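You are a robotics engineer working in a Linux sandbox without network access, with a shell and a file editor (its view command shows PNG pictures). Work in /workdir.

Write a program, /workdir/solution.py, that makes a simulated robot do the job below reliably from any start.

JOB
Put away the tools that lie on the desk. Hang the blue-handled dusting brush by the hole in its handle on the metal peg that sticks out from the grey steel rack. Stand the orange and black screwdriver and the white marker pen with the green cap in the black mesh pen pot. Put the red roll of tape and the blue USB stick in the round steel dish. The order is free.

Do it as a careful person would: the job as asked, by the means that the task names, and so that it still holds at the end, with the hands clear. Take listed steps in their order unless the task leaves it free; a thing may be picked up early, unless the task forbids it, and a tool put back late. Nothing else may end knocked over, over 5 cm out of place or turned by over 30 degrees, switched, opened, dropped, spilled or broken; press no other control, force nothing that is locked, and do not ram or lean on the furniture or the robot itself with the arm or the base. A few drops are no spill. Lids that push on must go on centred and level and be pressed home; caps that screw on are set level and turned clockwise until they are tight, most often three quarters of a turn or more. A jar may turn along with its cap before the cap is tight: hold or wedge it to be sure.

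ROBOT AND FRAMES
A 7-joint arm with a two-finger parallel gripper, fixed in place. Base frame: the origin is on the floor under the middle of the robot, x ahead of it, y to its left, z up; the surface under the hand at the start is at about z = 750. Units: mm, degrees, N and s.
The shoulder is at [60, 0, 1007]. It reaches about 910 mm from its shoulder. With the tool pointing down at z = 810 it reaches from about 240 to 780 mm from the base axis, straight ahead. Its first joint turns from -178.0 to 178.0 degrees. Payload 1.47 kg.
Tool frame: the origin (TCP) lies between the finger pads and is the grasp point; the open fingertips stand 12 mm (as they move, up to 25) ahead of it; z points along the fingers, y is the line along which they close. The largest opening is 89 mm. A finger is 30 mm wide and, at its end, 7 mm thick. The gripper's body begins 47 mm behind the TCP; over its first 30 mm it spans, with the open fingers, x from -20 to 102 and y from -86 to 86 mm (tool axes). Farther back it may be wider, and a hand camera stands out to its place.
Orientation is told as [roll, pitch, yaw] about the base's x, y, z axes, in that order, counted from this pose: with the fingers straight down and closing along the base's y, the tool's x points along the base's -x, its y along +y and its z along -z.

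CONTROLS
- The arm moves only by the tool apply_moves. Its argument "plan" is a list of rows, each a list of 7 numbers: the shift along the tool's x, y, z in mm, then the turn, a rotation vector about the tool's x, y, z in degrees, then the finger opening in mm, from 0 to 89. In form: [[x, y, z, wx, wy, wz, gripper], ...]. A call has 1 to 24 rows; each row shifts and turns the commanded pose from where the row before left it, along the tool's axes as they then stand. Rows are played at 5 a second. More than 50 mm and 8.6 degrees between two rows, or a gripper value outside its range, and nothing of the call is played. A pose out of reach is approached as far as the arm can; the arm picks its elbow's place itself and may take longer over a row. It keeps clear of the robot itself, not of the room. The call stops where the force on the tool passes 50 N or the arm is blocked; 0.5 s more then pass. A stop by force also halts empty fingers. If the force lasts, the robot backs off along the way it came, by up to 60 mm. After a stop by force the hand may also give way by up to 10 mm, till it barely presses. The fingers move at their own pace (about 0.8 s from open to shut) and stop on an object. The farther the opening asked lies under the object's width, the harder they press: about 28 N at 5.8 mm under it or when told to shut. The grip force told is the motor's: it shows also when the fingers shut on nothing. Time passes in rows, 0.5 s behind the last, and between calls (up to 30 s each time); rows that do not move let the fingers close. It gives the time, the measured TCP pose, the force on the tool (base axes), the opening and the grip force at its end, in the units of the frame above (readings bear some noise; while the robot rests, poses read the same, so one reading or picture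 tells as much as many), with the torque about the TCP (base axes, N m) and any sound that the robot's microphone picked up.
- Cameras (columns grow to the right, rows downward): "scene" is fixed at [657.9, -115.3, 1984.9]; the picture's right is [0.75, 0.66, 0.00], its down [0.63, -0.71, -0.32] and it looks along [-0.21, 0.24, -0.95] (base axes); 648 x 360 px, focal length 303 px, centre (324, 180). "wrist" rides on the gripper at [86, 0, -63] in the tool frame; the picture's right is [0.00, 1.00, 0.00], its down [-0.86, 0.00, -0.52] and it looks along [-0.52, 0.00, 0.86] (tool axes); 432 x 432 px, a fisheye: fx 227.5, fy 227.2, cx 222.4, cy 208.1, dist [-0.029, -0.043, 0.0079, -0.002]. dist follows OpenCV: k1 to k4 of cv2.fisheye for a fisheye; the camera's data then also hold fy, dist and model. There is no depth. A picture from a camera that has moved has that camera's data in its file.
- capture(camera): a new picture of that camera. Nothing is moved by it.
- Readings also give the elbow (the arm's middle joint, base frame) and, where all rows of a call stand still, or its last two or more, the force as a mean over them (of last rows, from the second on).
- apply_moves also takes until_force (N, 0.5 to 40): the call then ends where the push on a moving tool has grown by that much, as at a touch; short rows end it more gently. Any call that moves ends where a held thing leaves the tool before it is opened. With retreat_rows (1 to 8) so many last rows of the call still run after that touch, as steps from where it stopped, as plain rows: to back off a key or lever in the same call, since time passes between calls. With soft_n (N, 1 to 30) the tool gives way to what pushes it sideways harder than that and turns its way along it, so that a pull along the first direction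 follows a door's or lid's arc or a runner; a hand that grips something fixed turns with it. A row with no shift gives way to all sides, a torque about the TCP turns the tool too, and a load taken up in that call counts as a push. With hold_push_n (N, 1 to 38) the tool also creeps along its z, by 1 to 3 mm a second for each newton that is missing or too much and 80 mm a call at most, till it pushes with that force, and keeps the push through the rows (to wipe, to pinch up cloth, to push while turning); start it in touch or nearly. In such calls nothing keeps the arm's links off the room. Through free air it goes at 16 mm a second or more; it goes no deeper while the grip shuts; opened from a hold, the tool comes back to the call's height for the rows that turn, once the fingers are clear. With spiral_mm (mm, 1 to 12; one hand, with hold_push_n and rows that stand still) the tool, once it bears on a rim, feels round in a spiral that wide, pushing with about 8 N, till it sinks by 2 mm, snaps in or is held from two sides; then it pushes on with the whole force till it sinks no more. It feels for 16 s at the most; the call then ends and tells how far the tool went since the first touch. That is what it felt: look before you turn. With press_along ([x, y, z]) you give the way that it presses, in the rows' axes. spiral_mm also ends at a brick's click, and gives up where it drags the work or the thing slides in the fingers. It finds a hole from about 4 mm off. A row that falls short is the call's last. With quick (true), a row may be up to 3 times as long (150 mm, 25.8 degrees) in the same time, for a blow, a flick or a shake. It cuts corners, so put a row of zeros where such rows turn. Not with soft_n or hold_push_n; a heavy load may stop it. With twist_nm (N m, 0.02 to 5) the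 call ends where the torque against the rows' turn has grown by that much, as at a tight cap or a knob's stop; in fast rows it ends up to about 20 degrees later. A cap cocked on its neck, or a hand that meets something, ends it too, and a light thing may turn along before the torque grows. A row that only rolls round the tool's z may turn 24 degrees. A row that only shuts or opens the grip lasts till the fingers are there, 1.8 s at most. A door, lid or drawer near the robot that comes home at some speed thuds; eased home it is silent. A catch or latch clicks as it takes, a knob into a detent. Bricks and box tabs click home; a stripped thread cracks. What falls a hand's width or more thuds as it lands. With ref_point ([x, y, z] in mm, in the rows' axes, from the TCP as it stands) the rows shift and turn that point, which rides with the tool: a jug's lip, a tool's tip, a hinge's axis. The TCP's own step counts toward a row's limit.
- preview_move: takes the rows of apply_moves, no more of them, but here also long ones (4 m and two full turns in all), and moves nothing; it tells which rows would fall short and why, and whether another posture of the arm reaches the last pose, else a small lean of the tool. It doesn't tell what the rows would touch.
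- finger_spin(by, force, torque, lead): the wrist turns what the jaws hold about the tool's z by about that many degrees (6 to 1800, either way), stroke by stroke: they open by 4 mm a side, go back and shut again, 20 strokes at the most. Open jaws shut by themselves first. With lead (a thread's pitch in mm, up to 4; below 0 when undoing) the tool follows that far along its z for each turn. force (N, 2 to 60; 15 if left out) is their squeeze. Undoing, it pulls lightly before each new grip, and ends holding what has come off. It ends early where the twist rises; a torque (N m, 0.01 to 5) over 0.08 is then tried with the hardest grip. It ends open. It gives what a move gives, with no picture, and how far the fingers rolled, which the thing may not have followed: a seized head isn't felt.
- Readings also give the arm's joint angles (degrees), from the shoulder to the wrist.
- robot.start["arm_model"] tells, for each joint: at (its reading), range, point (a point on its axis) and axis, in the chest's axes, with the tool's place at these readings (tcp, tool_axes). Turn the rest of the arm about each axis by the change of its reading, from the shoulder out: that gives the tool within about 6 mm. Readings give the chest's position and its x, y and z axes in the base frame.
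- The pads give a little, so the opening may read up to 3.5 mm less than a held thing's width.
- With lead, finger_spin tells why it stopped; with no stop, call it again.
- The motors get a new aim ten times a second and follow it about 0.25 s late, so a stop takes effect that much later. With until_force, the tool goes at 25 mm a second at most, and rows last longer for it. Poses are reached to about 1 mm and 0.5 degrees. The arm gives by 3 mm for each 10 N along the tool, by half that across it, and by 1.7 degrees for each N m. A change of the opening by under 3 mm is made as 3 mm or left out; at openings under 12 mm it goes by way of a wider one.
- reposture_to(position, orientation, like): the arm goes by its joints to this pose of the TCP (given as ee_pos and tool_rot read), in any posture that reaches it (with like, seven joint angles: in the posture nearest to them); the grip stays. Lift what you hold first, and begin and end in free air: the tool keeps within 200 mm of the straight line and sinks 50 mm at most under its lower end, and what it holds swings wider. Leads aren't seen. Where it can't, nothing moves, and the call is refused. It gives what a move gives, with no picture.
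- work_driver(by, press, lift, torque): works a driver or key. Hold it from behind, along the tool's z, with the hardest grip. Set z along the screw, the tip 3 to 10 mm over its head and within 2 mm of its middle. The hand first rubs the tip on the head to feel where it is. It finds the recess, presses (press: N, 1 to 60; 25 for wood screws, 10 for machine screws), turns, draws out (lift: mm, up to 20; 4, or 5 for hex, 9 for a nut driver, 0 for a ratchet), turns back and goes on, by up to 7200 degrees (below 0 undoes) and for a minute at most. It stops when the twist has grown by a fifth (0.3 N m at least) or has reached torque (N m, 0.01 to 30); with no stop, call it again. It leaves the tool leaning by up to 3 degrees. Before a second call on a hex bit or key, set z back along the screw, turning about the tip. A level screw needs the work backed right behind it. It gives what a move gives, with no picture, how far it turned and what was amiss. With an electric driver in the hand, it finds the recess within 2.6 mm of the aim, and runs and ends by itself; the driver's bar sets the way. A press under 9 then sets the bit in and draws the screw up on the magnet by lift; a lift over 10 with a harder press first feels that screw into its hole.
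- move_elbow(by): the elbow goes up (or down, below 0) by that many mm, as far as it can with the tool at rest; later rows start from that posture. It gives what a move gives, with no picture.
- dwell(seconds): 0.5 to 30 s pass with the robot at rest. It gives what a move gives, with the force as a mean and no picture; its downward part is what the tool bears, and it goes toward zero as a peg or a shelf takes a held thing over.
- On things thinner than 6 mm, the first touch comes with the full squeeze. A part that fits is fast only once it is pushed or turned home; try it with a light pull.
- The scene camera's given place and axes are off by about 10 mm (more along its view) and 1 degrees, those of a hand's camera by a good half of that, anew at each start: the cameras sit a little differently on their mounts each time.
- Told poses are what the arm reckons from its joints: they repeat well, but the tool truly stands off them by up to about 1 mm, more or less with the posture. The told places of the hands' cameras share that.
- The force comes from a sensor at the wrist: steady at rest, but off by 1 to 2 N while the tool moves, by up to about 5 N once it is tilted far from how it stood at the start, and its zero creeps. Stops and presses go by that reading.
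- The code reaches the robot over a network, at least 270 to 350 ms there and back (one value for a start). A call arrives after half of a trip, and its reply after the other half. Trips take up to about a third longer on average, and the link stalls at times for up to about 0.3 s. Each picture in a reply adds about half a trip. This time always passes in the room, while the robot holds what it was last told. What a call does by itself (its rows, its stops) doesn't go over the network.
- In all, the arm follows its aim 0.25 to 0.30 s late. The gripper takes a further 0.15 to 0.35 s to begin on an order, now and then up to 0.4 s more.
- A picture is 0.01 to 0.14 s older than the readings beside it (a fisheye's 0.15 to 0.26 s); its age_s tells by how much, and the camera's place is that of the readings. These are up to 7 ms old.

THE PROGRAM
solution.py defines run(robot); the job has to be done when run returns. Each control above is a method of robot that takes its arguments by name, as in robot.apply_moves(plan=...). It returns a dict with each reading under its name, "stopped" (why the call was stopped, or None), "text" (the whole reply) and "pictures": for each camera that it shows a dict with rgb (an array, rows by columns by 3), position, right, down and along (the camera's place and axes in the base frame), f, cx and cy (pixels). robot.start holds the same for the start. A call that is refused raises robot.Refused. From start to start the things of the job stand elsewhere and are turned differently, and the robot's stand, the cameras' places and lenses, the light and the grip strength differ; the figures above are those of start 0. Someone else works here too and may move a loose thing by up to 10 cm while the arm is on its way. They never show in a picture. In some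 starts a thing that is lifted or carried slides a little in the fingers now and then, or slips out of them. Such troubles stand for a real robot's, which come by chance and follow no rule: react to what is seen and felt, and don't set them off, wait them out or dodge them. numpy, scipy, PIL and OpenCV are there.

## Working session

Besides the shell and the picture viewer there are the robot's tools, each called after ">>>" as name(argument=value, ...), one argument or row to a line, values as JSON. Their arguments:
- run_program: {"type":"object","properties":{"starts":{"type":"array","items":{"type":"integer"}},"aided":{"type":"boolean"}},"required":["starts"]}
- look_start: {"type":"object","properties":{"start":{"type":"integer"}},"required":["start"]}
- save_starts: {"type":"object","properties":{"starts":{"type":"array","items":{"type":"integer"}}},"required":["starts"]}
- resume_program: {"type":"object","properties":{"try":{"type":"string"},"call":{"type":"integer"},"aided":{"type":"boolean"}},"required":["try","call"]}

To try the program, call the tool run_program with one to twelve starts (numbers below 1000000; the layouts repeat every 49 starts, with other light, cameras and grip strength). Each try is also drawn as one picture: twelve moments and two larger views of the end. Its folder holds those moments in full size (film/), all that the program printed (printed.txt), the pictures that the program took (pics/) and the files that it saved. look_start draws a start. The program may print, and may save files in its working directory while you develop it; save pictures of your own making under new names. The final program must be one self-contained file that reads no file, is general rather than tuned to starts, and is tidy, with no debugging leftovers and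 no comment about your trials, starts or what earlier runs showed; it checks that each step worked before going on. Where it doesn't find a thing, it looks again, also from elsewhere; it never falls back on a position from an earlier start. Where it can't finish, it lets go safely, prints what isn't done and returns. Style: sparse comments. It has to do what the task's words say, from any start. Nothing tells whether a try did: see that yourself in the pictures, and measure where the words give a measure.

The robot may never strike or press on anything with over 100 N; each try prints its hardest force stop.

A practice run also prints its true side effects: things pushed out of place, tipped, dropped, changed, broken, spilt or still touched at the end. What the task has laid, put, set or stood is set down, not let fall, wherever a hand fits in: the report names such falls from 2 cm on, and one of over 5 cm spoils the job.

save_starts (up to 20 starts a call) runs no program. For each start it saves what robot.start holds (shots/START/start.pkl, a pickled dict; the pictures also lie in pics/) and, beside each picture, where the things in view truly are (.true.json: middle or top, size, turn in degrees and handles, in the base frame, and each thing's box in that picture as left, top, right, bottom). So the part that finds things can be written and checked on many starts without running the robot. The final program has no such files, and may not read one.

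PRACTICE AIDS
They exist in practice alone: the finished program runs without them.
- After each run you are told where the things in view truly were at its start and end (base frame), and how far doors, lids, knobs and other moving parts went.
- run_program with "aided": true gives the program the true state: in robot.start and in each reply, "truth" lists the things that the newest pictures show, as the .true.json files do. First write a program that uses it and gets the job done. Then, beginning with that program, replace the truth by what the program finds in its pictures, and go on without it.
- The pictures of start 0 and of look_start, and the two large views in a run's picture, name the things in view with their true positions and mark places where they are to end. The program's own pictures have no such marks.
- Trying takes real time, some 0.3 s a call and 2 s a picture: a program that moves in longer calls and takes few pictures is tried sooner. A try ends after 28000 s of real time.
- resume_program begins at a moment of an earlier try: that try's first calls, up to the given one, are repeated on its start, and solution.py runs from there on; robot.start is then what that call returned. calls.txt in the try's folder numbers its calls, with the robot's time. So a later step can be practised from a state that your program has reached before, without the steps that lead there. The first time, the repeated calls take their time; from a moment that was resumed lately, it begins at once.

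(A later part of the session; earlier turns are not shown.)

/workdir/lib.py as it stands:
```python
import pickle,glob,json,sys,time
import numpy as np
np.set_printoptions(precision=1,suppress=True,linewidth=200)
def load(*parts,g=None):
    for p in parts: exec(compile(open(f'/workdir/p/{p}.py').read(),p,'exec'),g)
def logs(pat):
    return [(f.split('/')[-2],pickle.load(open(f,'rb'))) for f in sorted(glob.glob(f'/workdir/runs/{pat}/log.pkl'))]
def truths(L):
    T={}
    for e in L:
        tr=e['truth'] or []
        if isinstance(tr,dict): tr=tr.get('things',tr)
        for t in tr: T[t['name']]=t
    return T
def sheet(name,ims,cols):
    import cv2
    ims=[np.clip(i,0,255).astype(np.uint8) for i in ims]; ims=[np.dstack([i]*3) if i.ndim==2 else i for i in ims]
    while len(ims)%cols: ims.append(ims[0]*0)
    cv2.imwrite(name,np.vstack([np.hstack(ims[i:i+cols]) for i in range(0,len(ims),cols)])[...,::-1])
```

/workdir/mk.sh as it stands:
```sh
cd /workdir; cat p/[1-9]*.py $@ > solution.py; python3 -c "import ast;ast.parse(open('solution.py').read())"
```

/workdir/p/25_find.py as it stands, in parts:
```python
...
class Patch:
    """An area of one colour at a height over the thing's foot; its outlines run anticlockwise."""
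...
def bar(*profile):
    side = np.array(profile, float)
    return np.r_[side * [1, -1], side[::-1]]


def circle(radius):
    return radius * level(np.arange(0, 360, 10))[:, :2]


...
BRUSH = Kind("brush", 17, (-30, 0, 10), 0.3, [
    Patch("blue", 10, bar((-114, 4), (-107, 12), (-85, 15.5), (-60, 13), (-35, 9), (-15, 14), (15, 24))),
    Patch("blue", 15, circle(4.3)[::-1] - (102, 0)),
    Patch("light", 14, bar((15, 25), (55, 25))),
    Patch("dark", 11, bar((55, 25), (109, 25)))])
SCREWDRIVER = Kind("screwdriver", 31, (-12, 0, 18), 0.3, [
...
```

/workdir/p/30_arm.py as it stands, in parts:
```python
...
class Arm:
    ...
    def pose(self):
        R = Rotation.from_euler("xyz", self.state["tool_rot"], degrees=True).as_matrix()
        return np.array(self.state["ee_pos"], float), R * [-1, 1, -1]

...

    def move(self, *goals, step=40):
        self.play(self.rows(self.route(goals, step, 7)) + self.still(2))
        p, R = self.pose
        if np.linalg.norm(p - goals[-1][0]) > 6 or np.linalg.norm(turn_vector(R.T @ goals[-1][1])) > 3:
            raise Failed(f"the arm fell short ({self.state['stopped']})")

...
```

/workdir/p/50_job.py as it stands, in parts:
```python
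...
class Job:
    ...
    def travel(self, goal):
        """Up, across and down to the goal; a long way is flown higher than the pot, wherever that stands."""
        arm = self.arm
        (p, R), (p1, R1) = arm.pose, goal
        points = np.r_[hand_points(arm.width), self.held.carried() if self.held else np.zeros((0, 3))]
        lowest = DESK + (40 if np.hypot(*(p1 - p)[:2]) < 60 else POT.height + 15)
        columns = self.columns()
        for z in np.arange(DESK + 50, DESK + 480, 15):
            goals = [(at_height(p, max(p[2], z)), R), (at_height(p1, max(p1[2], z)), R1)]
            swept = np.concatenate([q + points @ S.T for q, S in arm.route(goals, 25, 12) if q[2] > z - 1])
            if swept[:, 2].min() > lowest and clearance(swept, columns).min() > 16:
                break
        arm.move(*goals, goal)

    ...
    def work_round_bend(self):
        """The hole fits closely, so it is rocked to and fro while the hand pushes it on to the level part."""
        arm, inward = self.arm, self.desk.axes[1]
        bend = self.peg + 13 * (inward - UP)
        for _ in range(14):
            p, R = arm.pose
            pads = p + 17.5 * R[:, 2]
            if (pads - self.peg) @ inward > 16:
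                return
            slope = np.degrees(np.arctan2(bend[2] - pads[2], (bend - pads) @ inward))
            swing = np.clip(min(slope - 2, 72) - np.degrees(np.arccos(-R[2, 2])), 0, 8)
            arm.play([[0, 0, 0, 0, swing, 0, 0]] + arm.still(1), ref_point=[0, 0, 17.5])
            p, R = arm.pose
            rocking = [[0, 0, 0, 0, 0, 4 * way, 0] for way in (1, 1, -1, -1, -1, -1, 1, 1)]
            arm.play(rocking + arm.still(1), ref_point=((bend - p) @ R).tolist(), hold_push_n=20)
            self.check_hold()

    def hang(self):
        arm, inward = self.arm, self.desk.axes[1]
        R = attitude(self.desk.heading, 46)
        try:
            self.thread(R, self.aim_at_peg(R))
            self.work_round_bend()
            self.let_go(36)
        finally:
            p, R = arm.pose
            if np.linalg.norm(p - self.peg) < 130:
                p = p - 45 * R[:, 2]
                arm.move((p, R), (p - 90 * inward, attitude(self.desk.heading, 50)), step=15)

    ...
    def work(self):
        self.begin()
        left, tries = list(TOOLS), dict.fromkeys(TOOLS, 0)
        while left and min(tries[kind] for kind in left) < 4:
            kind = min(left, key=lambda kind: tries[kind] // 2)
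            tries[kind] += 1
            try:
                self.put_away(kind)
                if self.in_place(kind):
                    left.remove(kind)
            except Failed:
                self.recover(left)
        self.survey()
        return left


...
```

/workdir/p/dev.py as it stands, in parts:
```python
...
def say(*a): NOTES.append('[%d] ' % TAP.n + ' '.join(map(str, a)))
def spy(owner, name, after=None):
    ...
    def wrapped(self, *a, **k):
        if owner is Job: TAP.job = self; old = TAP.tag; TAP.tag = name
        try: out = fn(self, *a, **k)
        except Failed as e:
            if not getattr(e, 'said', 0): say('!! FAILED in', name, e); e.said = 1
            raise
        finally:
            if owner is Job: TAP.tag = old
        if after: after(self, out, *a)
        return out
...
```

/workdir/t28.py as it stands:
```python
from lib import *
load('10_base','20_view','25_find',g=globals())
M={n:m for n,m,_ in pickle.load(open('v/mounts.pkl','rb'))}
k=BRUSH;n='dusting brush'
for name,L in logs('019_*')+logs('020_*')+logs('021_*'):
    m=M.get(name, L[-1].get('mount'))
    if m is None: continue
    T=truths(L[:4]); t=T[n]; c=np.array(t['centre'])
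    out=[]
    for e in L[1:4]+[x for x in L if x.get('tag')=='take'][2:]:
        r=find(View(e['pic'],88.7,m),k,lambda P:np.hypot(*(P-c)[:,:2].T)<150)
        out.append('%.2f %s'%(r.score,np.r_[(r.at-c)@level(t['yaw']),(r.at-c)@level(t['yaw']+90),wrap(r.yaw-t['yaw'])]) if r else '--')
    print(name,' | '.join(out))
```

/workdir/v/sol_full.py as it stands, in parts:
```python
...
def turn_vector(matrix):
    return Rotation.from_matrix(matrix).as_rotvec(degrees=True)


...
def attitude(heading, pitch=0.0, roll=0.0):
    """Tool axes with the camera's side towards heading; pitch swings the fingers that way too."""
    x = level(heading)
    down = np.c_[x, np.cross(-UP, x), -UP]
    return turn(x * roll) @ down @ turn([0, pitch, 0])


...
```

View /workdir/v/a.png

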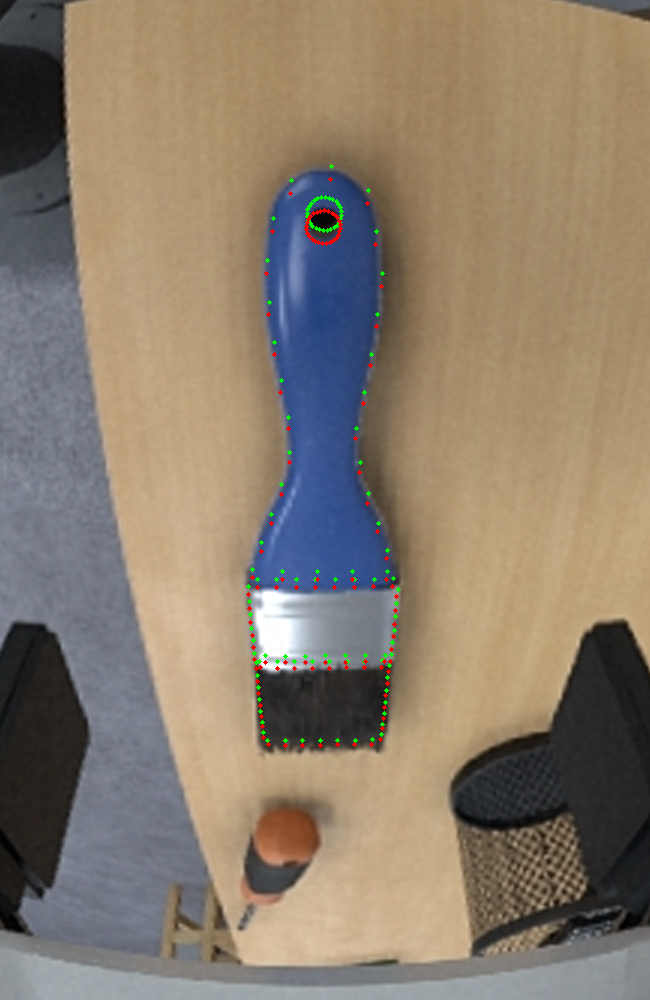

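```bash
cd /workdir && python3 - <<'EOF'
f=open('p/25_find.py').read()
f=f.replace('''    Patch("blue", 15, circle(4.3)[::-1] - (102, 0)),
    Patch("light", 14, bar((15, 25), (55, 25))),
    Patch("dark", 11, bar((55, 25), (109, 25)))])''','''    Patch("light", 17, bar((15, 24), (55, 24))),
    Patch("dark", 15, bar((55, 25), (109, 25)))])''')
f=f.replace("(-15, 14), (15, 24))),","(-15, 14), (16, 24))),")
open('p/25_find.py','w').write(f)
EOF
python3 t28.py; ./mk.sh p/dev.py
```

```text
019_start0 0.73 [-1.4 -0.9  0.5] | 0.41 [-5.4  0.6 -1.3] | --
019_start10 0.70 [-3.7 -0.3  0.1] | 0.54 [-5.3  1.6 -0.9] | --
019_start15 0.67 [ 1.3 -1.3  0.7] | -- | --
019_start19 0.73 [ 1.3 -0.8  0. ] | -- | --
019_start27 0.78 [-3.  -0.4 -0.4] | -- | --
020_start14 -- | 0.45 [-12.3  -3.2  -1. ] | 0.69 [-6.3 -5.6  0.4]
020_start2 -- | 0.63 [-1.7  0.2  0.1] | 0.62 [0.5 0.1 0.4]
020_start23 0.51 [-6.2  4.4  0.8] | 0.64 [-3.4  1.5  0.1] | 0.61 [-4.  -0.2 -0.5]
020_start25 0.53 [ 6.4 -0.   0.3] | 0.69 [2.4 1.7 0.1] | 0.74 [-1.1  2.4 -0.3]
020_start31 -- | 0.50 [-3.6 -2.6 -0.3] | 0.70 [-0.7 -3.2  0.4]
020_start34 -- | 0.47 [-1.8  1.1 -0.7] | 0.58 [-0.5  1.6  1.1]
020_start4 0.35 [-9.1  1.6 -1.5] | 0.62 [-5.7  0.2 -0.4] | 0.71 [-3.  -1.   0.3]
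020_start7 -- | -- | 0.70 [-1.4 -3.5  0.2]
021_start0 -- | 0.53 [-4.9 -0.4 -0.3] | 0.69 [-1.8 -1.4  0.5] | 0.63 [ 1.9 -0.2  0.2]
```

>>> run_program(
  starts=[0],
  aided=true,
)

```text
start 0: the program ran to its end; ended at 535 s after 292 calls; force stops 0; side effects: none; picture: runs/024_start0/film.png
truly, at the start (base frame, mm): dusting brush middle [382.0, 142.0, 758.0], turned -45.0 degrees; rack peg top [332.0, 446.0, 1124.0], turned -45.0 degrees; cross screwdriver middle [547.0, -75.0, 765.0], turned -57.0 degrees; pen pot middle [568.0, 102.0, 799.0], turned -159.0 degrees; marker pen middle [740.0, -209.0, 759.0], turned 69.0 degrees; insulating tape middle [635.0, -15.0, 759.0], turned 80.0 degrees; steel parts dish middle [534.0, 371.0, 771.0], turned -45.0 degrees; usb stick middle [513.0, 173.0, 754.0], turned 22.0 degrees
truly, at the end (base frame, mm): dusting brush middle [319.0, 433.0, 1020.0], turned -135.0 degrees; rack peg top [332.0, 446.0, 1124.0], turned -45.0 degrees; cross screwdriver middle [559.0, 117.0, 846.0], turned -88.0 degrees; pen pot middle [568.0, 102.0, 799.0], turned -159.0 degrees; marker pen middle [573.0, 93.0, 817.0], turned 116.0 degrees; insulating tape middle [516.0, 360.0, 775.0], turned 60.0 degrees; steel parts dish middle [534.0, 371.0, 771.0], turned -45.0 degrees; usb stick middle [564.0, 388.0, 770.0], turned 118.0 degrees; patch lead middle [667.0, 256.0, 753.0]; paper ball middle [548.0, 496.0, 768.0]; left patch plug middle [713.0, 303.0, 757.0], turned -45.0 degrees
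truly, parts that move: label print button slides from 0 (shut) to 2 (open) mm: -0 at the start, -0 to -0 on the way, -0 at the end; desk lamp switch slides from 0 (shut) to 2 (open) mm: -0 at the start, -0 to -0 on the way, -0 at the end; cable tester power switch slides from 0 (shut) to 12 (open) mm: 0 at the start, 0 to 0 on the way, 0 at the end; cable test button slides from 0 (shut) to 2 (open) mm: -0 at the start, -0 to -0 on the way, -0 at the end; dock clone button slides from 0 (shut) to 2 (open) mm: -0 at the start, -0 to -0 on the way, -0 at the end; dock test button slides from 0 (shut) to 2 (open) mm: -0 at the start, -0 to -0 on the way, -0 at the end; dock erase button slides from 0 (shut) to 2 (open) mm: -0 at the start, -0 to -0 on the way, -0 at the end
Not put away: brush
[130] !! FAILED in hang the arm fell short (None)
[162] !! FAILED in hunt the brush is nowhere to be seen
[240] !! FAILED in hunt the brush is nowhere to be seen
[272] !! FAILED in hunt the brush is nowhere to be seen
```

```bash
cd /workdir && cat runs/024_start0/notes.txt | cut -c1-190
```

```text
[12] mount [-0.3 -0.7 -5.9 -0.2  0.   0.1] tape 0.80 [-0.7  1.2] 0; USB stick 0.65 [-2.4  2. ] 1; brush 0.69 [-2.   0.3] 0; marker 0.76 [-2.8  0.1] -0; screwdriver 0.61 [-1.2  0.5] -1; pen p
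[17] grasp tape 0 lean [10. -6.] yaw 60 open 82 bite 7.5 stretch 476 twist 61
[20]   follow tape 0.70 [-0.3 -0.7] 0 moved 2
[24]   feel False z 775.5 F [-0.1 -0.1  0.2]
[26] took tape w 60.9
[29]    in hand [2.  0.8 0.5] tilt 21 vs 10 w 60.9
[29]   follow dish 0.46 [0.4 1. ] 0 moved 2
[33]   feel True z 794.7 F [-0.1 -0.1  0.1]
[34] let go at [517.  361.6 794.7] lean 12 J [ 25.  29.  13. 114. -10.  27.  -0.]
[40] grasp USB stick -5 lean [  0. -24.] yaw 0 open 38 bite 2.5 stretch 305 twist 2
[43]   follow USB stick 0.65 [-2.6  0.4] -0 moved 3
[47]   feel False z 780.8 F [-0.1  0.1 -0.1]
[49] took USB stick w 18.0
[52]    in hand [ 2.   1.  -0.1] tilt 9 vs 9 w 18.0
[52]   follow dish 0.44 [ 0.  -0.2] 0 moved 1
[56]   feel True z 803.5 F [-0.  -0.1  1. ]
[57] let go at [566.8 378.8 803.4] lean 24 J [  5.  48.  33.  86.   1.  52. -92.]
[70] peg [ 0.2 -2.5  0.5]
[72] grasp brush -40.5 lean [ 0. -0.] yaw 180 open 48 bite 6.5 stretch 262 twist 105
[75]   follow brush 0.64 [ 1.3 -2. ] 0 moved 4
[79]   feel False z 776.9 F [ 0.  -0.4 -0.2]
[81] took brush w 26.1
[85]    in hand [ 4.2  0.3 -0.4] tilt 46 vs 46 w 26.1
[88]    in hand [ 4.3 -0.2  0.1] tilt 46 vs 46 w 26.1
[88]   end score 9.1
[88] peg [ 0.6 -0.1 -1.7] hole [63.3  0.3 11.4]
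[89]     th [-62.9  -0.3 -31.7] F [-0.7 -0.3  0.3]
[90]     th [-63.3   0.2 -29.9] F [-1.  -0.2  0.5]
[91]     th [-63.7  -0.4 -28. ] F [-0.8 -0.4  0.3]
[92]     th [-63.7   0.2 -27.4] F [-1.  -0.4  0.3]
[93]     th [-63.   -0.4 -25.7] F [-0.9 -0.3  0.4]
[94]     th [-63.2  -0.6 -24.2] F [-1.2 -0.3  0. ]
[95]     th [-64.1  -0.7 -22.1] F [-2.3 -0.4 -0.3]
[96]     th [-63.9  -0.4 -21.4] F [-3.5 -1.3 -0.3]
[97]     th [-63.8  -0.5 -18.8] F [-2.6 -0.5 -0.1]
[98]     th [-64.6  -0.5 -17. ] F [-0.6 -0.4  0.2]
[99]     th [-64.7  -0.5 -17.4] F [-0.2 -0.2  0.4]
[100]     th [-64.6  -0.6 -14.9] F [ 1.4 -0.  -0.1]
[101]     th [-64.7  -0.8 -14.2] F [ 2.1 -0.1 -0.9]
[102]     th [-64.7  -0.6 -10.8] F [ 1.3 -0.5 -0.1]
[103]     th [-63.9  -0.5 -10.1] F [-2.4 -1.   0.6]
[104]     th [-63.8  -0.5  -9.5] F [-5.6 -1.  -0.9]
[105]     th [-63.9  -0.8  -7.8] F [-2.3  0.  -0.2]
[106]     th [-64.8  -0.8  -5.5] F [-0.8 -0.3  0.1]
[108]     bend [ -0.6 -21.1 -66.1] pitch 47 F [ -3.3   1.2 -16.1] 25.5
[110]     bend [ -0.8 -17.5 -67.5] pitch 55 F [ -0.9   3.2 -18.9] 25.2
[112]     bend [ -0.6 -14.4 -69.2] pitch 59 F [  0.3   2.7 -18.3] 25.2
[114]     bend [ -0.5 -11.7 -70.5] pitch 62 F [  3.8   4.4 -19.4] 25.2
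[116]     bend [ -0.   -9.2 -71.6] pitch 65 F [  3.2   3.9 -18.1] 25.2
[118]     bend [  0.8  -6.4 -72.8] pitch 67 F [  5.8   3.3 -18.4] 25.2
[120]     bend [  0.2  -2.6 -74.2] pitch 70 F [  7.    3.7 -17.7] 25.2
[122]     bend [ -0.    1.4 -75.7] pitch 72 F [  7.6   3.6 -16.6] 25.2
[124]     bend [ -0.    6.5 -77.1] pitch 72 F [  7.5   2.6 -15.6] 25.2
[126]     bend [ -1.3  15.6 -79.3] pitch 72 F [  8.1   1.6 -11.9] 25.2
[128]     bend [ -1.5  30.9 -80.4] pitch 73 F [15.   0.9 -7.4] 25.2
[129] let go at [ 308.   423.5 1061.5] lean 73 J [ 13. -22.  60. 157.  33. -34.  -1.]
[130] !! FAILED in hang the arm fell short (None)
[132] let go at [ 215.2  328.9 1067.1] lean 48 J [ 35. -65.  36. 162.  31.  33.   2.]
[162] !! FAILED in hunt the brush is nowhere to be seen
[164] let go at [ 775.1 -201.6  980.8] lean 33 J [-14.  33.  -2.  83.   1.  31.  -0.]
[175] grasp marker -54 lean [ -7. -26.] yaw 2 open 38 bite 5.2 stretch 606 twist 92
[178]   follow marker 0.77 [-1.9 -1.3] -1 moved 2
[182]   feel False z 783.8 F [-0.4  0.2 -0.3]
[184] took marker w 16.8
[187]    in hand [3.  2.1 2.6] tilt 8 vs 1 w 16.8
[187]   follow pen pot 0.54 [-0.5  0.3] 0 moved 2
[191]   feel True z 885.7 F [-0.5 -0.3 -0.3]
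[192] let go at [567.4  97.4 885.6] lean 42 J [ 16.  11.   8. 126. -62.  49. -58.]
[198] grasp screwdriver -58 lean [  0. -26.] yaw 0 open 51 bite 13.5 stretch 328 twist -55
[201]   follow screwdriver 0.49 [-2.3  4.2] -1 moved 4
[205]   feel False z 780.2 F [-0.3 -0.3 -0.6]
[207] took screwdriver w 33.6
[210]    in hand [4.6 1.7 1.6] tilt 1 vs 1 w 33.6
[210]   follow pen pot 0.36 [-0.5  0.4] 0 moved 0
[214]   feel True z 913.5 F [-0.4 -0.1 -0.6]
[215] let go at [551.4 128.1 913.5] lean 38 J [  6.  11.  -6. 118.  46.  61.  62.]
[240] !! FAILED in hunt the brush is nowhere to be seen
[242] let go at [ 775.1 -202.2  980.1] lean 33 J [-12.  33.  -5.  83.   5.  32.  -3.]
[272] !! FAILED in hunt the brush is nowhere to be seen
[274] let go at [ 775.4 -201.7  979.8] lean 33 J [-13.  33.  -4.  83.   4.  31.  -2.]
cpu 33
```

View /workdir/runs/024_start0/film.png

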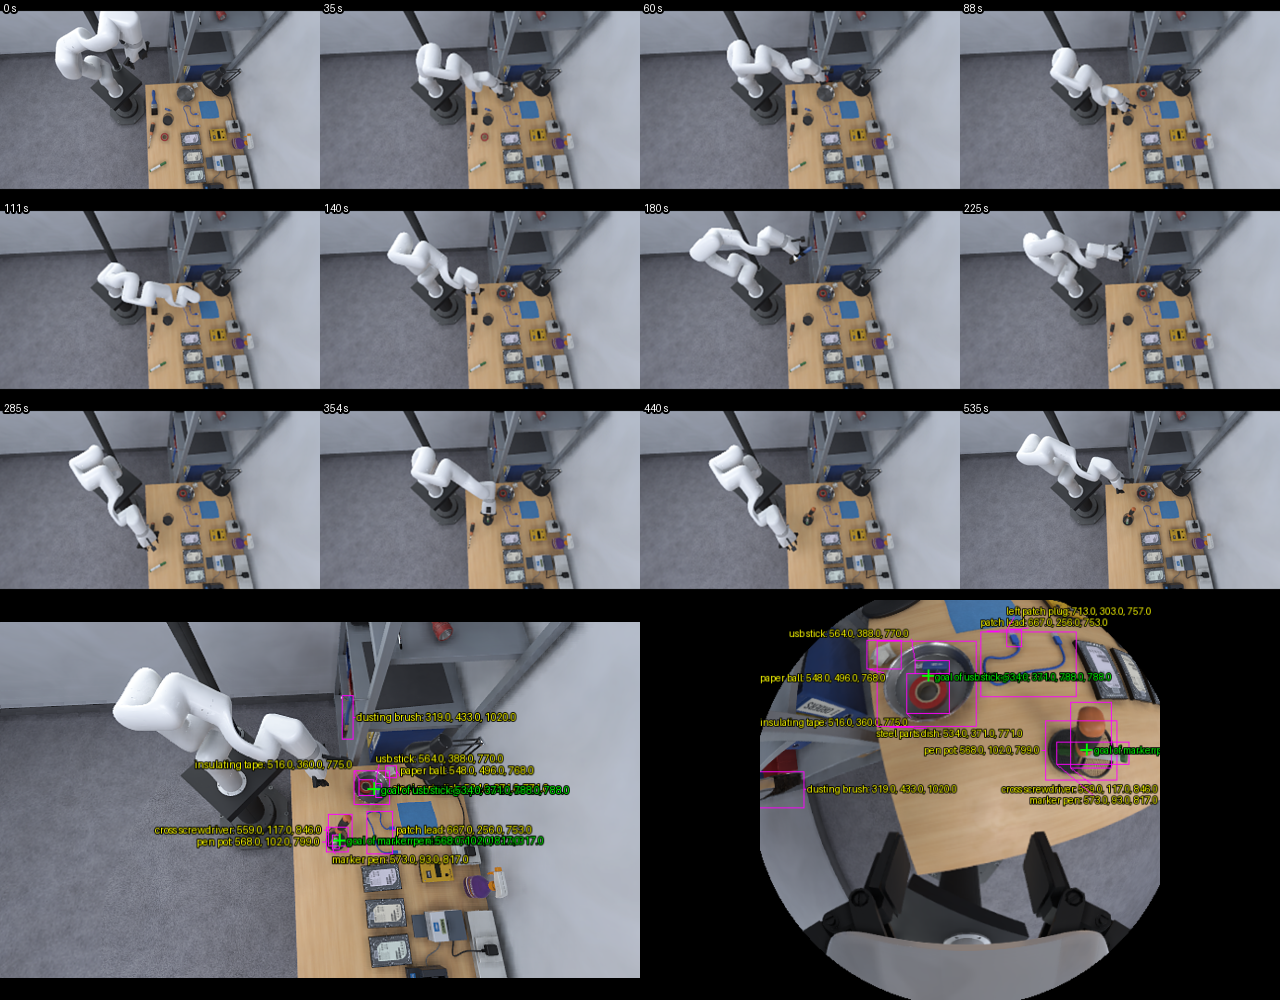

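```bash
cd /workdir && python3 - <<'EOF'
s=open('p/50_job.py').read()
s=s.replace("arm.move((p, R), (p - 90 * inward, attitude(self.desk.heading, 50)), step=15)","arm.move((p, R), (p + [130, -25, 90] @ self.desk.axes, attitude(self.desk.heading, 45)), step=15, slack=40)")
s=s.replace("        arm, inward = self.arm, self.desk.axes[1]\n        R = attitude(self.desk.heading, 46)","        arm = self.arm\n        R = attitude(self.desk.heading, 46)")
s=s.replace("min(tries[kind] for kind in left) < 4","min(tries[kind] for kind in left) < 3")
open('p/50_job.py','w').write(s)
a=open('p/30_arm.py').read()
a=a.replace("def move(self, *goals, step=40):","def move(self, *goals, step=40, slack=6):")
a=a.replace("> 6 or np.linalg.norm(turn_vector(R.T @ goals[-1][1])) > 3:","> slack or np.linalg.norm(turn_vector(R.T @ goals[-1][1])) > slack / 2:")
open('p/30_arm.py','w').write(a)
d=open('p/dev.py').read()
d=d.replace("say('!! FAILED in', name, e)","say('!! FAILED in', name, e, TAP.job.arm.pose[0], np.round(TAP.job.arm.state['joint angles']))")
open('p/dev.py','w').write(d)
EOF
./mk.sh p/dev.py
```

```text
(no output)
```

>>> run_program(
  starts=[2,10,15,23],
  aided=true,
)

```text
start 2: the program ran to its end; ended at 397 s after 203 calls; force stops 0; side effects: none; picture: runs/025_start2/film.png
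truly, at the start (base frame, mm): dusting brush middle [370.0, -220.0, 758.0], turned -90.0 degrees; rack peg top [550.0, 30.0, 1124.0], turned -90.0 degrees; cross screwdriver middle [404.0, -498.0, 765.0], turned 89.0 degrees; pen pot middle [500.0, -356.0, 799.0], turned -65.0 degrees; marker pen middle [453.0, -581.0, 759.0], turned 83.0 degrees; insulating tape middle [520.0, -500.0, 759.0], turned -90.0 degrees; steel parts dish middle [640.0, -165.0, 771.0], turned -90.0 degrees; usb stick middle [467.0, -144.0, 754.0], turned 178.0 degrees
truly, at the end (base frame, mm): dusting brush middle [512.0, 31.0, 1021.0], turned 177.0 degrees; rack peg top [550.0, 30.0, 1124.0], turned -90.0 degrees; cross screwdriver middle [504.0, -340.0, 845.0], turned -135.0 degrees; pen pot middle [500.0, -356.0, 799.0], turned -65.0 degrees; marker pen middle [498.0, -362.0, 815.0], turned -102.0 degrees; insulating tape middle [622.0, -156.0, 780.0], turned -107.0 degrees; steel parts dish middle [640.0, -165.0, 771.0], turned -90.0 degrees; usb stick middle [671.0, -186.0, 768.0], turned -119.0 degrees; patch lead middle [652.0, -341.0, 753.0]; paper ball middle [738.0, -88.0, 768.0]; left patch plug middle [718.0, -340.0, 757.0], turned -90.0 degrees
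truly, parts that move: desk lamp switch slides from 0 (shut) to 2 (open) mm: -0 at the start, -0 to -0 on the way, -0 at the end; cable tester power switch slides from 0 (shut) to 12 (open) mm: 0 at the start, 0 to 0 on the way, 0 at the end; cable test button slides from 0 (shut) to 2 (open) mm: -0 at the start, -0 to -0 on the way, -0 at the end; label print button slides from 0 (shut) to 2 (open) mm: -0 at the start, -0 to -0 on the way, -0 at the end

start 10: the program ran to its end; ended at 396 s after 199 calls; force stops 0; side effects: none; picture: runs/025_start10/film.png
truly, at the start (base frame, mm): dusting brush middle [129.0, 424.0, 758.0], turned -39.0 degrees; rack peg top [156.0, 693.0, 1124.0], turned -45.0 degrees; cross screwdriver middle [416.0, 179.0, 765.0], turned 73.0 degrees; pen pot middle [380.0, 395.0, 799.0], turned 88.0 degrees; marker pen middle [538.0, 53.0, 759.0], turned -66.0 degrees; insulating tape middle [651.0, 108.0, 759.0], turned 123.0 degrees; steel parts dish middle [357.0, 619.0, 771.0], turned -45.0 degrees; usb stick middle [202.0, 475.0, 754.0], turned -2.0 degrees
truly, at the end (base frame, mm): dusting brush middle [141.0, 678.0, 1020.0], turned -136.0 degrees; rack peg top [156.0, 693.0, 1124.0], turned -45.0 degrees; cross screwdriver middle [392.0, 384.0, 844.0], turned 162.0 degrees; pen pot middle [380.0, 395.0, 799.0], turned 88.0 degrees; marker pen middle [383.0, 402.0, 815.0], turned 113.0 degrees; insulating tape middle [370.0, 642.0, 780.0], turned -176.0 degrees; steel parts dish middle [357.0, 619.0, 771.0], turned -45.0 degrees; usb stick middle [339.0, 591.0, 768.0], turned 150.0 degrees; patch lead middle [490.0, 503.0, 753.0]; left patch plug middle [536.0, 550.0, 757.0], turned -45.0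 degrees; paper ball middle [372.0, 743.0, 768.0]; right patch plug middle [607.0, 479.0, 757.0], turned -45.0 degrees; hard drive middle [620.0, 359.0, 760.0], turned -43.0 degrees
truly, parts that move: desk lamp switch slides from 0 (shut) to 2 (open) mm: -0 at the start, -0 to -0 on the way, -0 at the end; dock clone button slides from 0 (shut) to 2 (open) mm: -0 at the start, -0 to -0 on the way, -0 at the end; dock test button slides from 0 (shut) to 2 (open) mm: -0 at the start, -0 to -0 on the way, -0 at the end; label print button slides from 0 (shut) to 2 (open) mm: -0 at the start, -0 to -0 on the way, -0 at the end; dock erase button slides from 0 (shut) to 2 (open) mm: -0 at the start, -0 to -0 on the way, -0 at the end; cable tester power switch slides from 0 (shut) to 12 (open) mm: 0 at the start, 0 to 0 on the way, 0 at the end; cable test button slides from 0 (shut) to 2 (open) mm: -0 at the start, -0 to -0 on the way, -0 at the end

start 15: the program ran to its end; ended at 383 s after 192 calls; force stops 0; side effects: none; picture: runs/025_start15/film.png
truly, at the start (base frame, mm): dusting brush middle [383.0, -101.0, 758.0], turned -175.0 degrees; rack peg top [550.0, 80.0, 1124.0], turned -90.0 degrees; cross screwdriver middle [449.0, -341.0, 765.0], turned 89.0 degrees; pen pot middle [531.0, -340.0, 799.0], turned -15.0 degrees; marker pen middle [455.0, -567.0, 759.0], turned -138.0 degrees; insulating tape middle [333.0, -375.0, 759.0], turned -3.0 degrees; steel parts dish middle [640.0, -115.0, 771.0], turned -90.0 degrees; usb stick middle [398.0, -273.0, 754.0], turned 115.0 degrees
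truly, at the end (base frame, mm): dusting brush middle [530.0, 80.0, 1020.0], turned -179.0 degrees; rack peg top [550.0, 80.0, 1124.0], turned -90.0 degrees; cross screwdriver middle [516.0, -347.0, 845.0], turned 57.0 degrees; pen pot middle [531.0, -340.0, 799.0], turned -15.0 degrees; marker pen middle [535.0, -336.0, 816.0], turned -153.0 degrees; insulating tape middle [620.0, -116.0, 773.0], turned -18.0 degrees; steel parts dish middle [640.0, -115.0, 771.0], turned -90.0 degrees; usb stick middle [674.0, -120.0, 768.0], turned 91.0 degrees; patch lead middle [652.0, -291.0, 753.0]; paper ball middle [738.0, -38.0, 768.0]; left patch plug middle [718.0, -290.0, 757.0], turned -90.0 degrees
truly, parts that move: label print button slides from 0 (shut) to 2 (open) mm: -0 at the start, -0 to -0 on the way, -0 at the end; desk lamp switch slides from 0 (shut) to 2 (open) mm: -0 at the start, -0 to -0 on the way, -0 at the end; cable tester power switch slides from 0 (shut) to 12 (open) mm: 0 at the start, 0 to 0 on the way, 0 at the end; cable test button slides from 0 (shut) to 2 (open) mm: -0 at the start, -0 to -0 on the way, -0 at the end

start 23: the program ran to its end; ended at 422 s after 211 calls; force stops 0; side effects: none; picture: runs/025_start23/film.png
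truly, at the start (base frame, mm): dusting brush middle [164.0, 429.0, 758.0], turned 156.0 degrees; rack peg top [155.0, 693.0, 1124.0], turned -45.0 degrees; cross screwdriver middle [414.0, 210.0, 765.0], turned 143.0 degrees; pen pot middle [444.0, 325.0, 799.0], turned -152.0 degrees; marker pen middle [612.0, 72.0, 759.0], turned -6.0 degrees; insulating tape middle [534.0, 237.0, 759.0], turned 29.0 degrees; steel parts dish middle [357.0, 619.0, 771.0], turned -45.0 degrees; usb stick middle [242.0, 530.0, 754.0], turned 95.0 degrees
truly, at the end (base frame, mm): dusting brush middle [147.0, 685.0, 1020.0], turned -139.0 degrees; rack peg top [155.0, 693.0, 1124.0], turned -45.0 degrees; cross screwdriver middle [431.0, 335.0, 845.0], turned -59.0 degrees; pen pot middle [444.0, 325.0, 799.0], turned -151.0 degrees; marker pen middle [453.0, 324.0, 816.0], turned 149.0 degrees; insulating tape middle [374.0, 640.0, 780.0], turned 14.0 degrees; steel parts dish middle [357.0, 619.0, 771.0], turned -45.0 degrees; usb stick middle [344.0, 593.0, 770.0], turned 152.0 degrees; patch lead middle [490.0, 503.0, 753.0]; paper ball middle [371.0, 743.0, 768.0]; left patch plug middle [536.0, 550.0, 757.0], turned -45.0 degrees; right patch plug middle [607.0, 480.0, 757.0], turned -45.0 degrees
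truly, parts that move: desk lamp switch slides from 0 (shut) to 2 (open) mm: -0 at the start, -0 to -0 on the way, -0 at the end; cable tester power switch slides from 0 (shut) to 12 (open) mm: 0 at the start, 0 to 0 on the way, 0 at the end; label print button slides from 0 (shut) to 2 (open) mm: -0 at the start, -0 to -0 on the way, -0 at the end; dock clone button slides from 0 (shut) to 2 (open) mm: -0 at the start, -0 to -0 on the way, -0 at the end; dock test button slides from 0 (shut) to 2 (open) mm: -0 at the start, -0 to -0 on the way, -0 at the end; dock erase button slides from 0 (shut) to 2 (open) mm: -0 at the start, -0 to -0 on the way, -0 at the end; cable test button slides from 0 (shut) to 2 (open) mm: -0 at the start, -0 to -0 on the way, -0 at the end
[167] !! FAILED in take the screwdriver is not between the fingers [463.2 172.7 781. ] [  37.   32.  -29.  112.   42.   74. -159.]
```

```bash
cd /workdir && for s in 2 10 15 23; do echo == $s; grep -v "  feel False\|     th \|took" runs/025_start$s/notes.txt | cut -c1-150; done
```

```text
== 2
[11] mount [-6.4  0.8 -4.3 -0.1 -0.2 -0.7] tape 0.76 [ 0.2 -0.1] 0; USB stick 0.51 [ 0.6 -0.5] 1; brush 0.63 [0.2 1.7] -0; marker 0.68 [-1.6  0.1] 0; 
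[16] grasp tape 0 lean [  0. -12.] yaw 0 open 82 bite 7.5 stretch 571 twist 47
[19]   follow tape 0.66 [0.4 0.2] 0 moved 0
[28]    in hand [0.5 0.4 0.1] tilt 21 vs 21 w 61.9
[28]   follow dish 0.45 [ 2.2 -2.1] 0 moved 3
[32]   feel True z 797.7 F [ 0.  -0.3  0.7]
[33] let go at [ 625.4 -157.9  797.7] lean 12 J [-20.  28.   4. 113.  -4.  26.   2.]
[39] grasp USB stick -5 lean [ 0. 12.] yaw 180 open 38 bite 2.5 stretch 312 twist 18
[42]   follow USB stick 0.52 [-0.3  0.1] -0 moved 2
[51]    in hand [-0.   0.  -0.6] tilt 20 vs 21 w 17.9
[51]   follow dish 0.48 [ 1.9 -2.5] 0 moved 1
[55]   feel True z 799.1 F [-0.1  0.1  1.1]
[56] let go at [ 672.3 -181.9  799. ] lean 12 J [-36.  44.  22.  86.  -4.  50. -78.]
[69] peg [-1.5  1.1  1.3]
[71] grasp brush -40.5 lean [ 0. -0.] yaw 180 open 48 bite 6.5 stretch 282 twist 120
[74]   follow brush 0.60 [ 1.2 -0.2] 0 moved 3
[84]    in hand [ 0.5 -0.2  0.9] tilt 46 vs 46 w 25.5
[87]    in hand [ 1.3 -1.   0.6] tilt 46 vs 46 w 25.5
[87]   end score 6.8
[87] peg [-0.7  1.4 -1.6] hole [60.1  0.5 11.8]
[119]     bend [  0.3 -24.5 -61.1] pitch 47 F [ -8.1   0.8 -18.1] 25.5
[121]     bend [  0.5 -21.4 -63.7] pitch 50 F [ -4.9   2.5 -17.5] 25.5
[123]     bend [  1.3 -18.9 -65.7] pitch 54 F [ -5.4   2.6 -19.2] 25.5
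[125]     bend [  1.2 -16.6 -67.2] pitch 57 F [ -3.7   2.5 -18.4] 25.5
[127]     bend [  1.5 -14.1 -69.1] pitch 59 F [ -3.3   4.6 -19.8] 25.5
[129]     bend [  2.  -11.7 -70.4] pitch 62 F [ -2.    3.6 -18.1] 25.5
[131]     bend [  1.7  -8.9 -71.9] pitch 65 F [ -0.2   4.2 -17.5] 25.2
[133]     bend [  2.1  -5.1 -73.6] pitch 68 F [  0.2   4.2 -19.6] 25.2
[135]     bend [  2.   -0.6 -75.3] pitch 71 F [  1.8   2.4 -18.3] 25.2
[137]     bend [  1.7   4.4 -77. ] pitch 72 F [  2.    3.3 -15. ] 25.2
[139]     bend [  0.3  16.1 -79.4] pitch 72 F [ 3.8  1.2 -8.1] 25.2
[140] let go at [ 504.1   30.6 1062.6] lean 73 J [  3. -25.  10. 168.  19. -36.  -7.]
[146] grasp marker 54 lean [ 0. 36.] yaw 180 open 38 bite 7.0 stretch 492 twist -44
[150]   follow marker 0.68 [-1.2 -0.4] 0 moved 1
[159]    in hand [-0.7 -0.7 -0.8] tilt 5 vs 5 w 20.4
[159]   follow pen pot 0.41 [-0.7 -1. ] 0 moved 2
[163]   feel True z 882.4 F [ 0.4 -0.7  0.4]
[164] let go at [ 499.3 -360.4  882.3] lean 32 J [-14.  21. -17. 111. -36.  46. -81.]
[170] grasp screwdriver -58 lean [ 0. -0.] yaw 180 open 51 bite 13.5 stretch 577 twist -32
[173]   follow screwdriver 0.39 [0.2 8.2] 0 moved 7
[182]    in hand [ 8.5  0.7 -0.1] tilt 31 vs 31 w 33.3
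[182]   follow pen pot 0.41 [-0.7 -1. ] 0 moved None
[185]    in hand [8.3 0.6 0.4] tilt 31 vs 31 w 33.3
[185]   follow pen pot 0.42 [0.1 0.5] 0 moved 2
[189]   feel True z 900.8 F [0.5 1.3 0.2]
[190] let go at [ 505.2 -329.4  900.7] lean 64 J [ -34.   36.  -32.   99.   75.   95. -137.]
cpu 16
== 10
[11] mount [ -0.4  -0.2 -13.7  -0.1   0.1   0.1] tape 0.77 [0.3 1.7] 0; USB stick 0.55 [-2.7  1.3] -1; brush 0.67 [-2.7  2.3] 0; marker 0.73 [0.7 1.5]
[16] grasp tape 0 lean [  0. -12.] yaw 0 open 82 bite 7.5 stretch 477 twist -11
[19]   follow tape 0.68 [-0.6  0.6] 0 moved 1
[28]    in hand [1.  0.2 0. ] tilt 21 vs 21 w 62.1
[28]   follow dish 0.48 [0.8 1.2] 0 moved 2
[32]   feel True z 798.3 F [ 0.1 -0.6  1.4]
[33] let go at [368.1 637.2 798. ] lean 12 J [65. 50. -1. 75. -0. 43.  5.]
[39] grasp USB stick -5 lean [  0. -12.] yaw 0 open 38 bite 2.5 stretch 411 twist -78
[42]   follow USB stick 0.64 [-1.4  0.8] -1 moved 2
[51]    in hand [ 0.7 -0.2  0.5] tilt 21 vs 21 w 18.1
[51]   follow dish 0.55 [0.3 0.2] 0 moved 1
[55]   feel True z 798.8 F [ 0.  -0.1  0.2]
[56] let go at [347.2 587.3 798.8] lean 12 J [ 51.  48.  14.  77.   2.  56. -91.]
[69] peg [-5.1  0.4  0.1]
[71] grasp brush -40.5 lean [ 0. -0.] yaw 180 open 48 bite 6.5 stretch 377 twist 56
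[74]   follow brush 0.63 [-0.7 -0.5] -0 moved 4
[84]    in hand [-0.1  0.1  0.3] tilt 46 vs 46 w 25.7
[87]    in hand [ 0.1 -0.1  0.4] tilt 47 vs 46 w 25.7
[87]   end score 6.5
[87] peg [-0.4 -0.4 -0.6] hole [59.8  0.5 11.3]
[113]     bend [ -1.1 -23.3 -61.2] pitch 47 F [ -2.7   7.5 -18.8] 25.7
[115]     bend [ -1.1 -20.6 -63.4] pitch 51 F [ -1.4   8.5 -19.5] 25.7
[117]     bend [ -0.7 -18.4 -65. ] pitch 54 F [  0.5   6.6 -18.3] 25.7
[119]     bend [ -0.5 -16.7 -66.6] pitch 57 F [  1.3   9.2 -19.2] 25.7
[121]     bend [ -0.2 -15.2 -68. ] pitch 59 F [  0.5   8.4 -18.6] 25.7
[123]     bend [  0.  -13.2 -69.2] pitch 61 F [  2.    9.4 -18.8] 25.7
[125]     bend [  0.1 -11.3 -70.2] pitch 63 F [  2.1   9.7 -19.4] 25.1
[127]     bend [  0.2  -9.1 -71.1] pitch 65 F [  3.2  10.  -19.2] 25.1
[129]     bend [  0.2  -6.6 -72.2] pitch 68 F [  3.2  11.4 -20.7] 25.1
[131]     bend [  0.6  -4.  -73.3] pitch 69 F [  3.3  12.2 -21.3] 25.1
[133]     bend [  0.1  -0.1 -74.7] pitch 72 F [  4.9  10.3 -19.8] 25.1
[135]     bend [  0.    3.6 -76.2] pitch 72 F [  4.5  11.3 -19. ] 25.1
[137]     bend [ -0.5   9.3 -77.7] pitch 72 F [  4.4   8.9 -16.8] 25.1
[139]     bend [ -1.   26.6 -80. ] pitch 73 F [ 9.1  4.  -9.2] 25.1
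[140] let go at [ 128.8  667.5 1062.9] lean 73 J [  60.   19.   42.  106. -102.   58.  115.]
[146] grasp marker 54 lean [ 0. 36.] yaw 180 open 38 bite 7.0 stretch 506 twist 114
[149]   follow marker 0.73 [-0.8  1.3] -0 moved 2
[158]    in hand [-1.4  0.3 -0.5] tilt 10 vs 10 w 20.5
[158]   follow pen pot 0.59 [-1.2  0.3] 0 moved 2
[162]   feel True z 882.3 F [ 0.6 -0.1 -0.7]
[163] let go at [377.7 398.7 882.3] lean 32 J [ 97.  23. -62. 120.  61.  63.  61.]
[169] grasp screwdriver -58 lean [ 0. -0.] yaw 0 open 51 bite 13.5 stretch 287 twist 54
[172]   follow screwdriver 0.42 [-2.4 -8.2] -1 moved 11
[181]    in hand [8.3 0.3 0.6] tilt 26 vs 26 w 33.5
[181]   follow pen pot 0.43 [-0.8 -0. ] 0 moved 1
[185]   feel True z 915.8 F [-1.8 -2.6  3.5]
[186] let go at [403.5 372.  915.8] lean 64 J [105.  15. -38. 128. -71.  59. -46.]
cpu 15
== 15
[12] mount [-3.  -2.8 -3.1 -0.2  0.1 -0. ] tape 0.68 [-1.5  2. ] 0; USB stick 0.55 [-1.3  2.3] 1; brush 0.62 [-2.   1.2] 1; marker 0.73 [0.9 2.3] -1; 
[17] grasp tape 0 lean [  0. -12.] yaw 0 open 82 bite 7.5 stretch 358 twist 54
[20]   follow tape 0.63 [-2.2 -0.4] 0 moved 2
[29]    in hand [ 1.2 -0.3  1. ] tilt 21 vs 21 w 62.0
[29]   follow dish 0.48 [ 0.4 -1.2] 0 moved 3
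[33]   feel True z 789.4 F [-0.1  0.3  0.4]
[34] let go at [ 620.  -116.6  789.6] lean 12 J [ 10.  29. -22. 116.  21.  26. -11.]
[40] grasp USB stick -5 lean [ 0. 12.] yaw 180 open 38 bite 2.5 stretch 314 twist -25
[43]   follow USB stick 0.57 [-1.   1.8] 0 moved 1
[52]    in hand [ 2.7 -0.6  0.7] tilt 21 vs 21 w 17.9
[52]   follow dish 0.47 [-0.7 -2.2] 0 moved 2
[56]   feel True z 800.4 F [-0.2  0.1  0.7]
[57] let go at [ 671.8 -120.4  800.5] lean 12 J [ 24.  48. -42.  90.  23.  52.  69.]
[70] peg [-1.4  0.1 -2. ]
[72] grasp brush -40.5 lean [ 0. -0.] yaw 180 open 48 bite 6.5 stretch 298 twist 21
[75]   follow brush 0.50 [-2.6 -0.5] 0 moved 2
[85]    in hand [ 1.3 -0.4  0. ] tilt 46 vs 46 w 25.7
[88]    in hand [ 1.5 -0.8  0.2] tilt 46 vs 46 w 25.7
[88]   end score 8.0
[88] peg [ 1.1  0.8 -1.6] hole [60.7  0.6 11.9]
[108]     bend [ -0.8 -24.4 -61.4] pitch 47 F [ -6.7   1.3 -17.6] 25.7
[110]     bend [ -0.7 -21.4 -63.7] pitch 50 F [ -5.4   1.7 -18.1] 25.7
[112]     bend [  0.  -18.6 -65.2] pitch 54 F [ -5.2   2.5 -19.1] 25.7
[114]     bend [ -0.2 -16.6 -66.5] pitch 57 F [ -4.5   2.5 -19.6] 25.7
[116]     bend [  0.5 -14.5 -68. ] pitch 59 F [ -2.5   3.2 -18.4] 25.7
[118]     bend [  0.4 -12.6 -69.2] pitch 62 F [ -0.8   3.6 -16.7] 25.4
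[120]     bend [  0.8  -9.9 -70.5] pitch 63 F [ -0.    3.7 -18.1] 25.4
[122]     bend [  0.7  -6.7 -71.9] pitch 66 F [  1.4   4.6 -17.2] 25.4
[124]     bend [  0.5  -2.8 -73.7] pitch 70 F [  1.7   3.4 -17.6] 25.4
[126]     bend [  0.2   2.  -75.1] pitch 72 F [  3.    3.4 -15.2] 25.4
[128]     bend [ -0.3   8.7 -77. ] pitch 73 F [  3.    0.8 -14.5] 25.4
[130]     bend [ -1.2  24.4 -78.8] pitch 72 F [ 9.5  0.7 -4.7] 25.4
[131] let go at [ 511.6   80.1 1063.3] lean 73 J [-25. -29.  42. 166.  11. -33.  13.]
[137] grasp marker -54 lean [  0. -26.] yaw 0 open 38 bite 7.0 stretch 615 twist -88
[141]   follow marker 0.74 [3.4 0.4] -0 moved 3
[150]    in hand [2.8 1.3 1.8] tilt 6 vs 6 w 16.8
[150]   follow pen pot 0.48 [-1.9  0.6] 0 moved 2
[154]   feel True z 883.8 F [-0.1  0.7  0.5]
[155] let go at [ 532.6 -336.1  883.8] lean 42 J [-15.  28. -38. 108.  69.  65.  60.]
[161] grasp screwdriver -58 lean [  0. -36.] yaw 0 open 51 bite 13.5 stretch 600 twist 135
[164]   follow screwdriver 0.50 [-0.6 -5.1] -1 moved 6
[174]    in hand [ 4.2 -0.   2.6] tilt 4 vs 4 w 33.5
[174]   follow pen pot 0.41 [-2.   0.7] 0 moved 0
[178]   feel True z 914.9 F [-0.3  0.7 -0.2]
[179] let go at [ 502.2 -353.   915. ] lean 28 J [ -2.  24. -31. 102. -19.  58. -80.]
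cpu 15
== 23
[11] mount [-3.2  6.   3.2 -0.3 -0.1 -0.9] tape 0.83 [ 1.  -1.1] 0; USB stick 0.61 [ 1.8 -0.6] 0; brush 0.64 [ 2.1 -2.8] 0; marker 0.79 [ 3.5 -0.5] -0
[16] grasp tape 0 lean [12. -3.] yaw 75 open 82 bite 7.5 stretch 423 twist 49
[19]   follow tape 0.68 [ 0.7 -1. ] 0 moved 0
[28]    in hand [1.1 0.2 0. ] tilt 21 vs 5 w 59.9
[28]   follow dish 0.41 [4.4 0.8] 0 moved 5
[32]   feel True z 798.4 F [-0.   0.1  0.5]
[33] let go at [372.7 637.2 798.3] lean 12 J [ 54.  51.  14.  74. -16.  45.  13.]
[39] grasp USB stick -5 lean [  0. -12.] yaw 0 open 38 bite 2.5 stretch 433 twist 25
[42]   follow USB stick 0.68 [ 0.7 -1.1] 0 moved 2
[51]    in hand [ 2.1 -0.4  0.1] tilt 21 vs 21 w 18.1
[51]   follow dish 0.45 [ 4.2 -0.5] 0 moved 1
[55]   feel True z 801.6 F [-0.1 -0.  -0.2]
[56] let go at [350.7 586.9 801.7] lean 12 J [ 34.  54.  39.  76. -22.  59. -78.]
[69] peg [-0.5  0.4  1.6]
[71] grasp brush -40.5 lean [ 0. -0.] yaw 180 open 48 bite 6.5 stretch 358 twist -95
[74]   follow brush 0.51 [-0.  -1.1] 0 moved 3
[84]    in hand [ 0.1 -0.3  0.9] tilt 47 vs 46 w 25.7
[87]    in hand [-0.3 -1.2  0.8] tilt 46 vs 46 w 25.7
[87]   end score 7.2
[87] peg [ 0.5  0.5 -0.9] hole [59.9 -0.3 10.4]
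[107]     bend [ -1.3 -23.4 -61. ] pitch 47 F [ -5.    6.2 -18.8] 25.7
[109]     bend [ -1.6 -20.2 -63.2] pitch 51 F [ -3.9   5.7 -18.9] 25.7
[111]     bend [ -1.1 -17.9 -65.4] pitch 55 F [ -2.2   7.6 -19.4] 25.7
[113]     bend [ -0.4 -15.6 -67.3] pitch 58 F [ -1.7   8.4 -20.3] 25.7
[115]     bend [ -0.  -13.2 -68.8] pitch 60 F [ -2.2   9.6 -19.8] 25.7
[117]     bend [  0.2 -10.7 -70.2] pitch 63 F [ -1.2   7.5 -18.3] 25.7
[119]     bend [  0.2  -7.9 -71.9] pitch 65 F [ -0.2   8.7 -20. ] 25.1
[121]     bend [  0.1  -4.8 -73.1] pitch 68 F [  0.8   9.6 -20.6] 25.1
[123]     bend [  0.1  -0.4 -74.7] pitch 72 F [  1.    9.2 -20.3] 25.1
[125]     bend [ -0.4   3.7 -76.5] pitch 72 F [  0.9   6.9 -17.8] 25.1
[127]     bend [ -0.4  11.1 -78.4] pitch 72 F [  1.9   6.4 -16.1] 25.1
[129]     bend [ -0.7  35.8 -80.3] pitch 73 F [ 9.2 -0.2 -6.7] 25.1
[130] let go at [ 136.1  673.8 1062.3] lean 73 J [  53.   23.   50.  104. -105.   62.  113.]
[136] grasp marker -54 lean [  0. -36.] yaw 0 open 38 bite 7.0 stretch 308 twist -15
[139]   follow marker 0.77 [-0.8  1. ] -0 moved 5
[148]    in hand [1.6 1.  0.1] tilt 10 vs 10 w 16.7
[148]   follow pen pot 0.60 [ 2.3 -1.1] 0 moved 1
[152]   feel True z 884.8 F [-0.1 -0.6  0.3]
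[153] let go at [450.7 320.8 884.8] lean 32 J [ 47.  11.   4. 122. -44.  50. -70.]
[159] grasp screwdriver -58 lean [  0. -36.] yaw 0 open 51 bite 13.5 stretch 453 twist 119
[162]   follow screwdriver 0.49 [ 2.2 -0.9] -1 moved 3
[167] !! FAILED in take the screwdriver is not between the fingers [463.2 172.7 781. ] [  37.   32.  -29.  112.   42.   74. -159.]
[169] let go at [463.2 172.7 781. ] lean 36 J [  37.   32.  -29.  112.   42.   74. -159.]
[181] grasp screwdriver -58 lean [  0. -36.] yaw 0 open 51 bite 13.5 stretch 523 twist 129
[184]   follow screwdriver 0.51 [ 2.7 -0.7] -0 moved 2
[193]    in hand [ 2.1 -1.5  2.9] tilt 10 vs 10 w 33.5
[193]   follow pen pot 0.38 [ 3.  -1.5] 0 moved 1
[197]   feel True z 913.6 F [-0.2 -0.2 -0.4]
[198] let go at [420.  336.  913.6] lean 28 J [ 46.   7. -14. 120.  37.  57.  70.]
cpu 20
```

```bash
cd /workdir && paste <(grep " th " runs/025_start2/notes.txt | cut -c14-) <(grep " th " runs/025_start10/notes.txt | cut -c14-) <(grep " th " runs/025_start15/notes.txt | cut -c14-) <(grep " th " runs/025_start23/notes.txt | cut -c14-) | tr -s ' ' | column -t -s$'\t'
```

```text
bash: column: command not found
```

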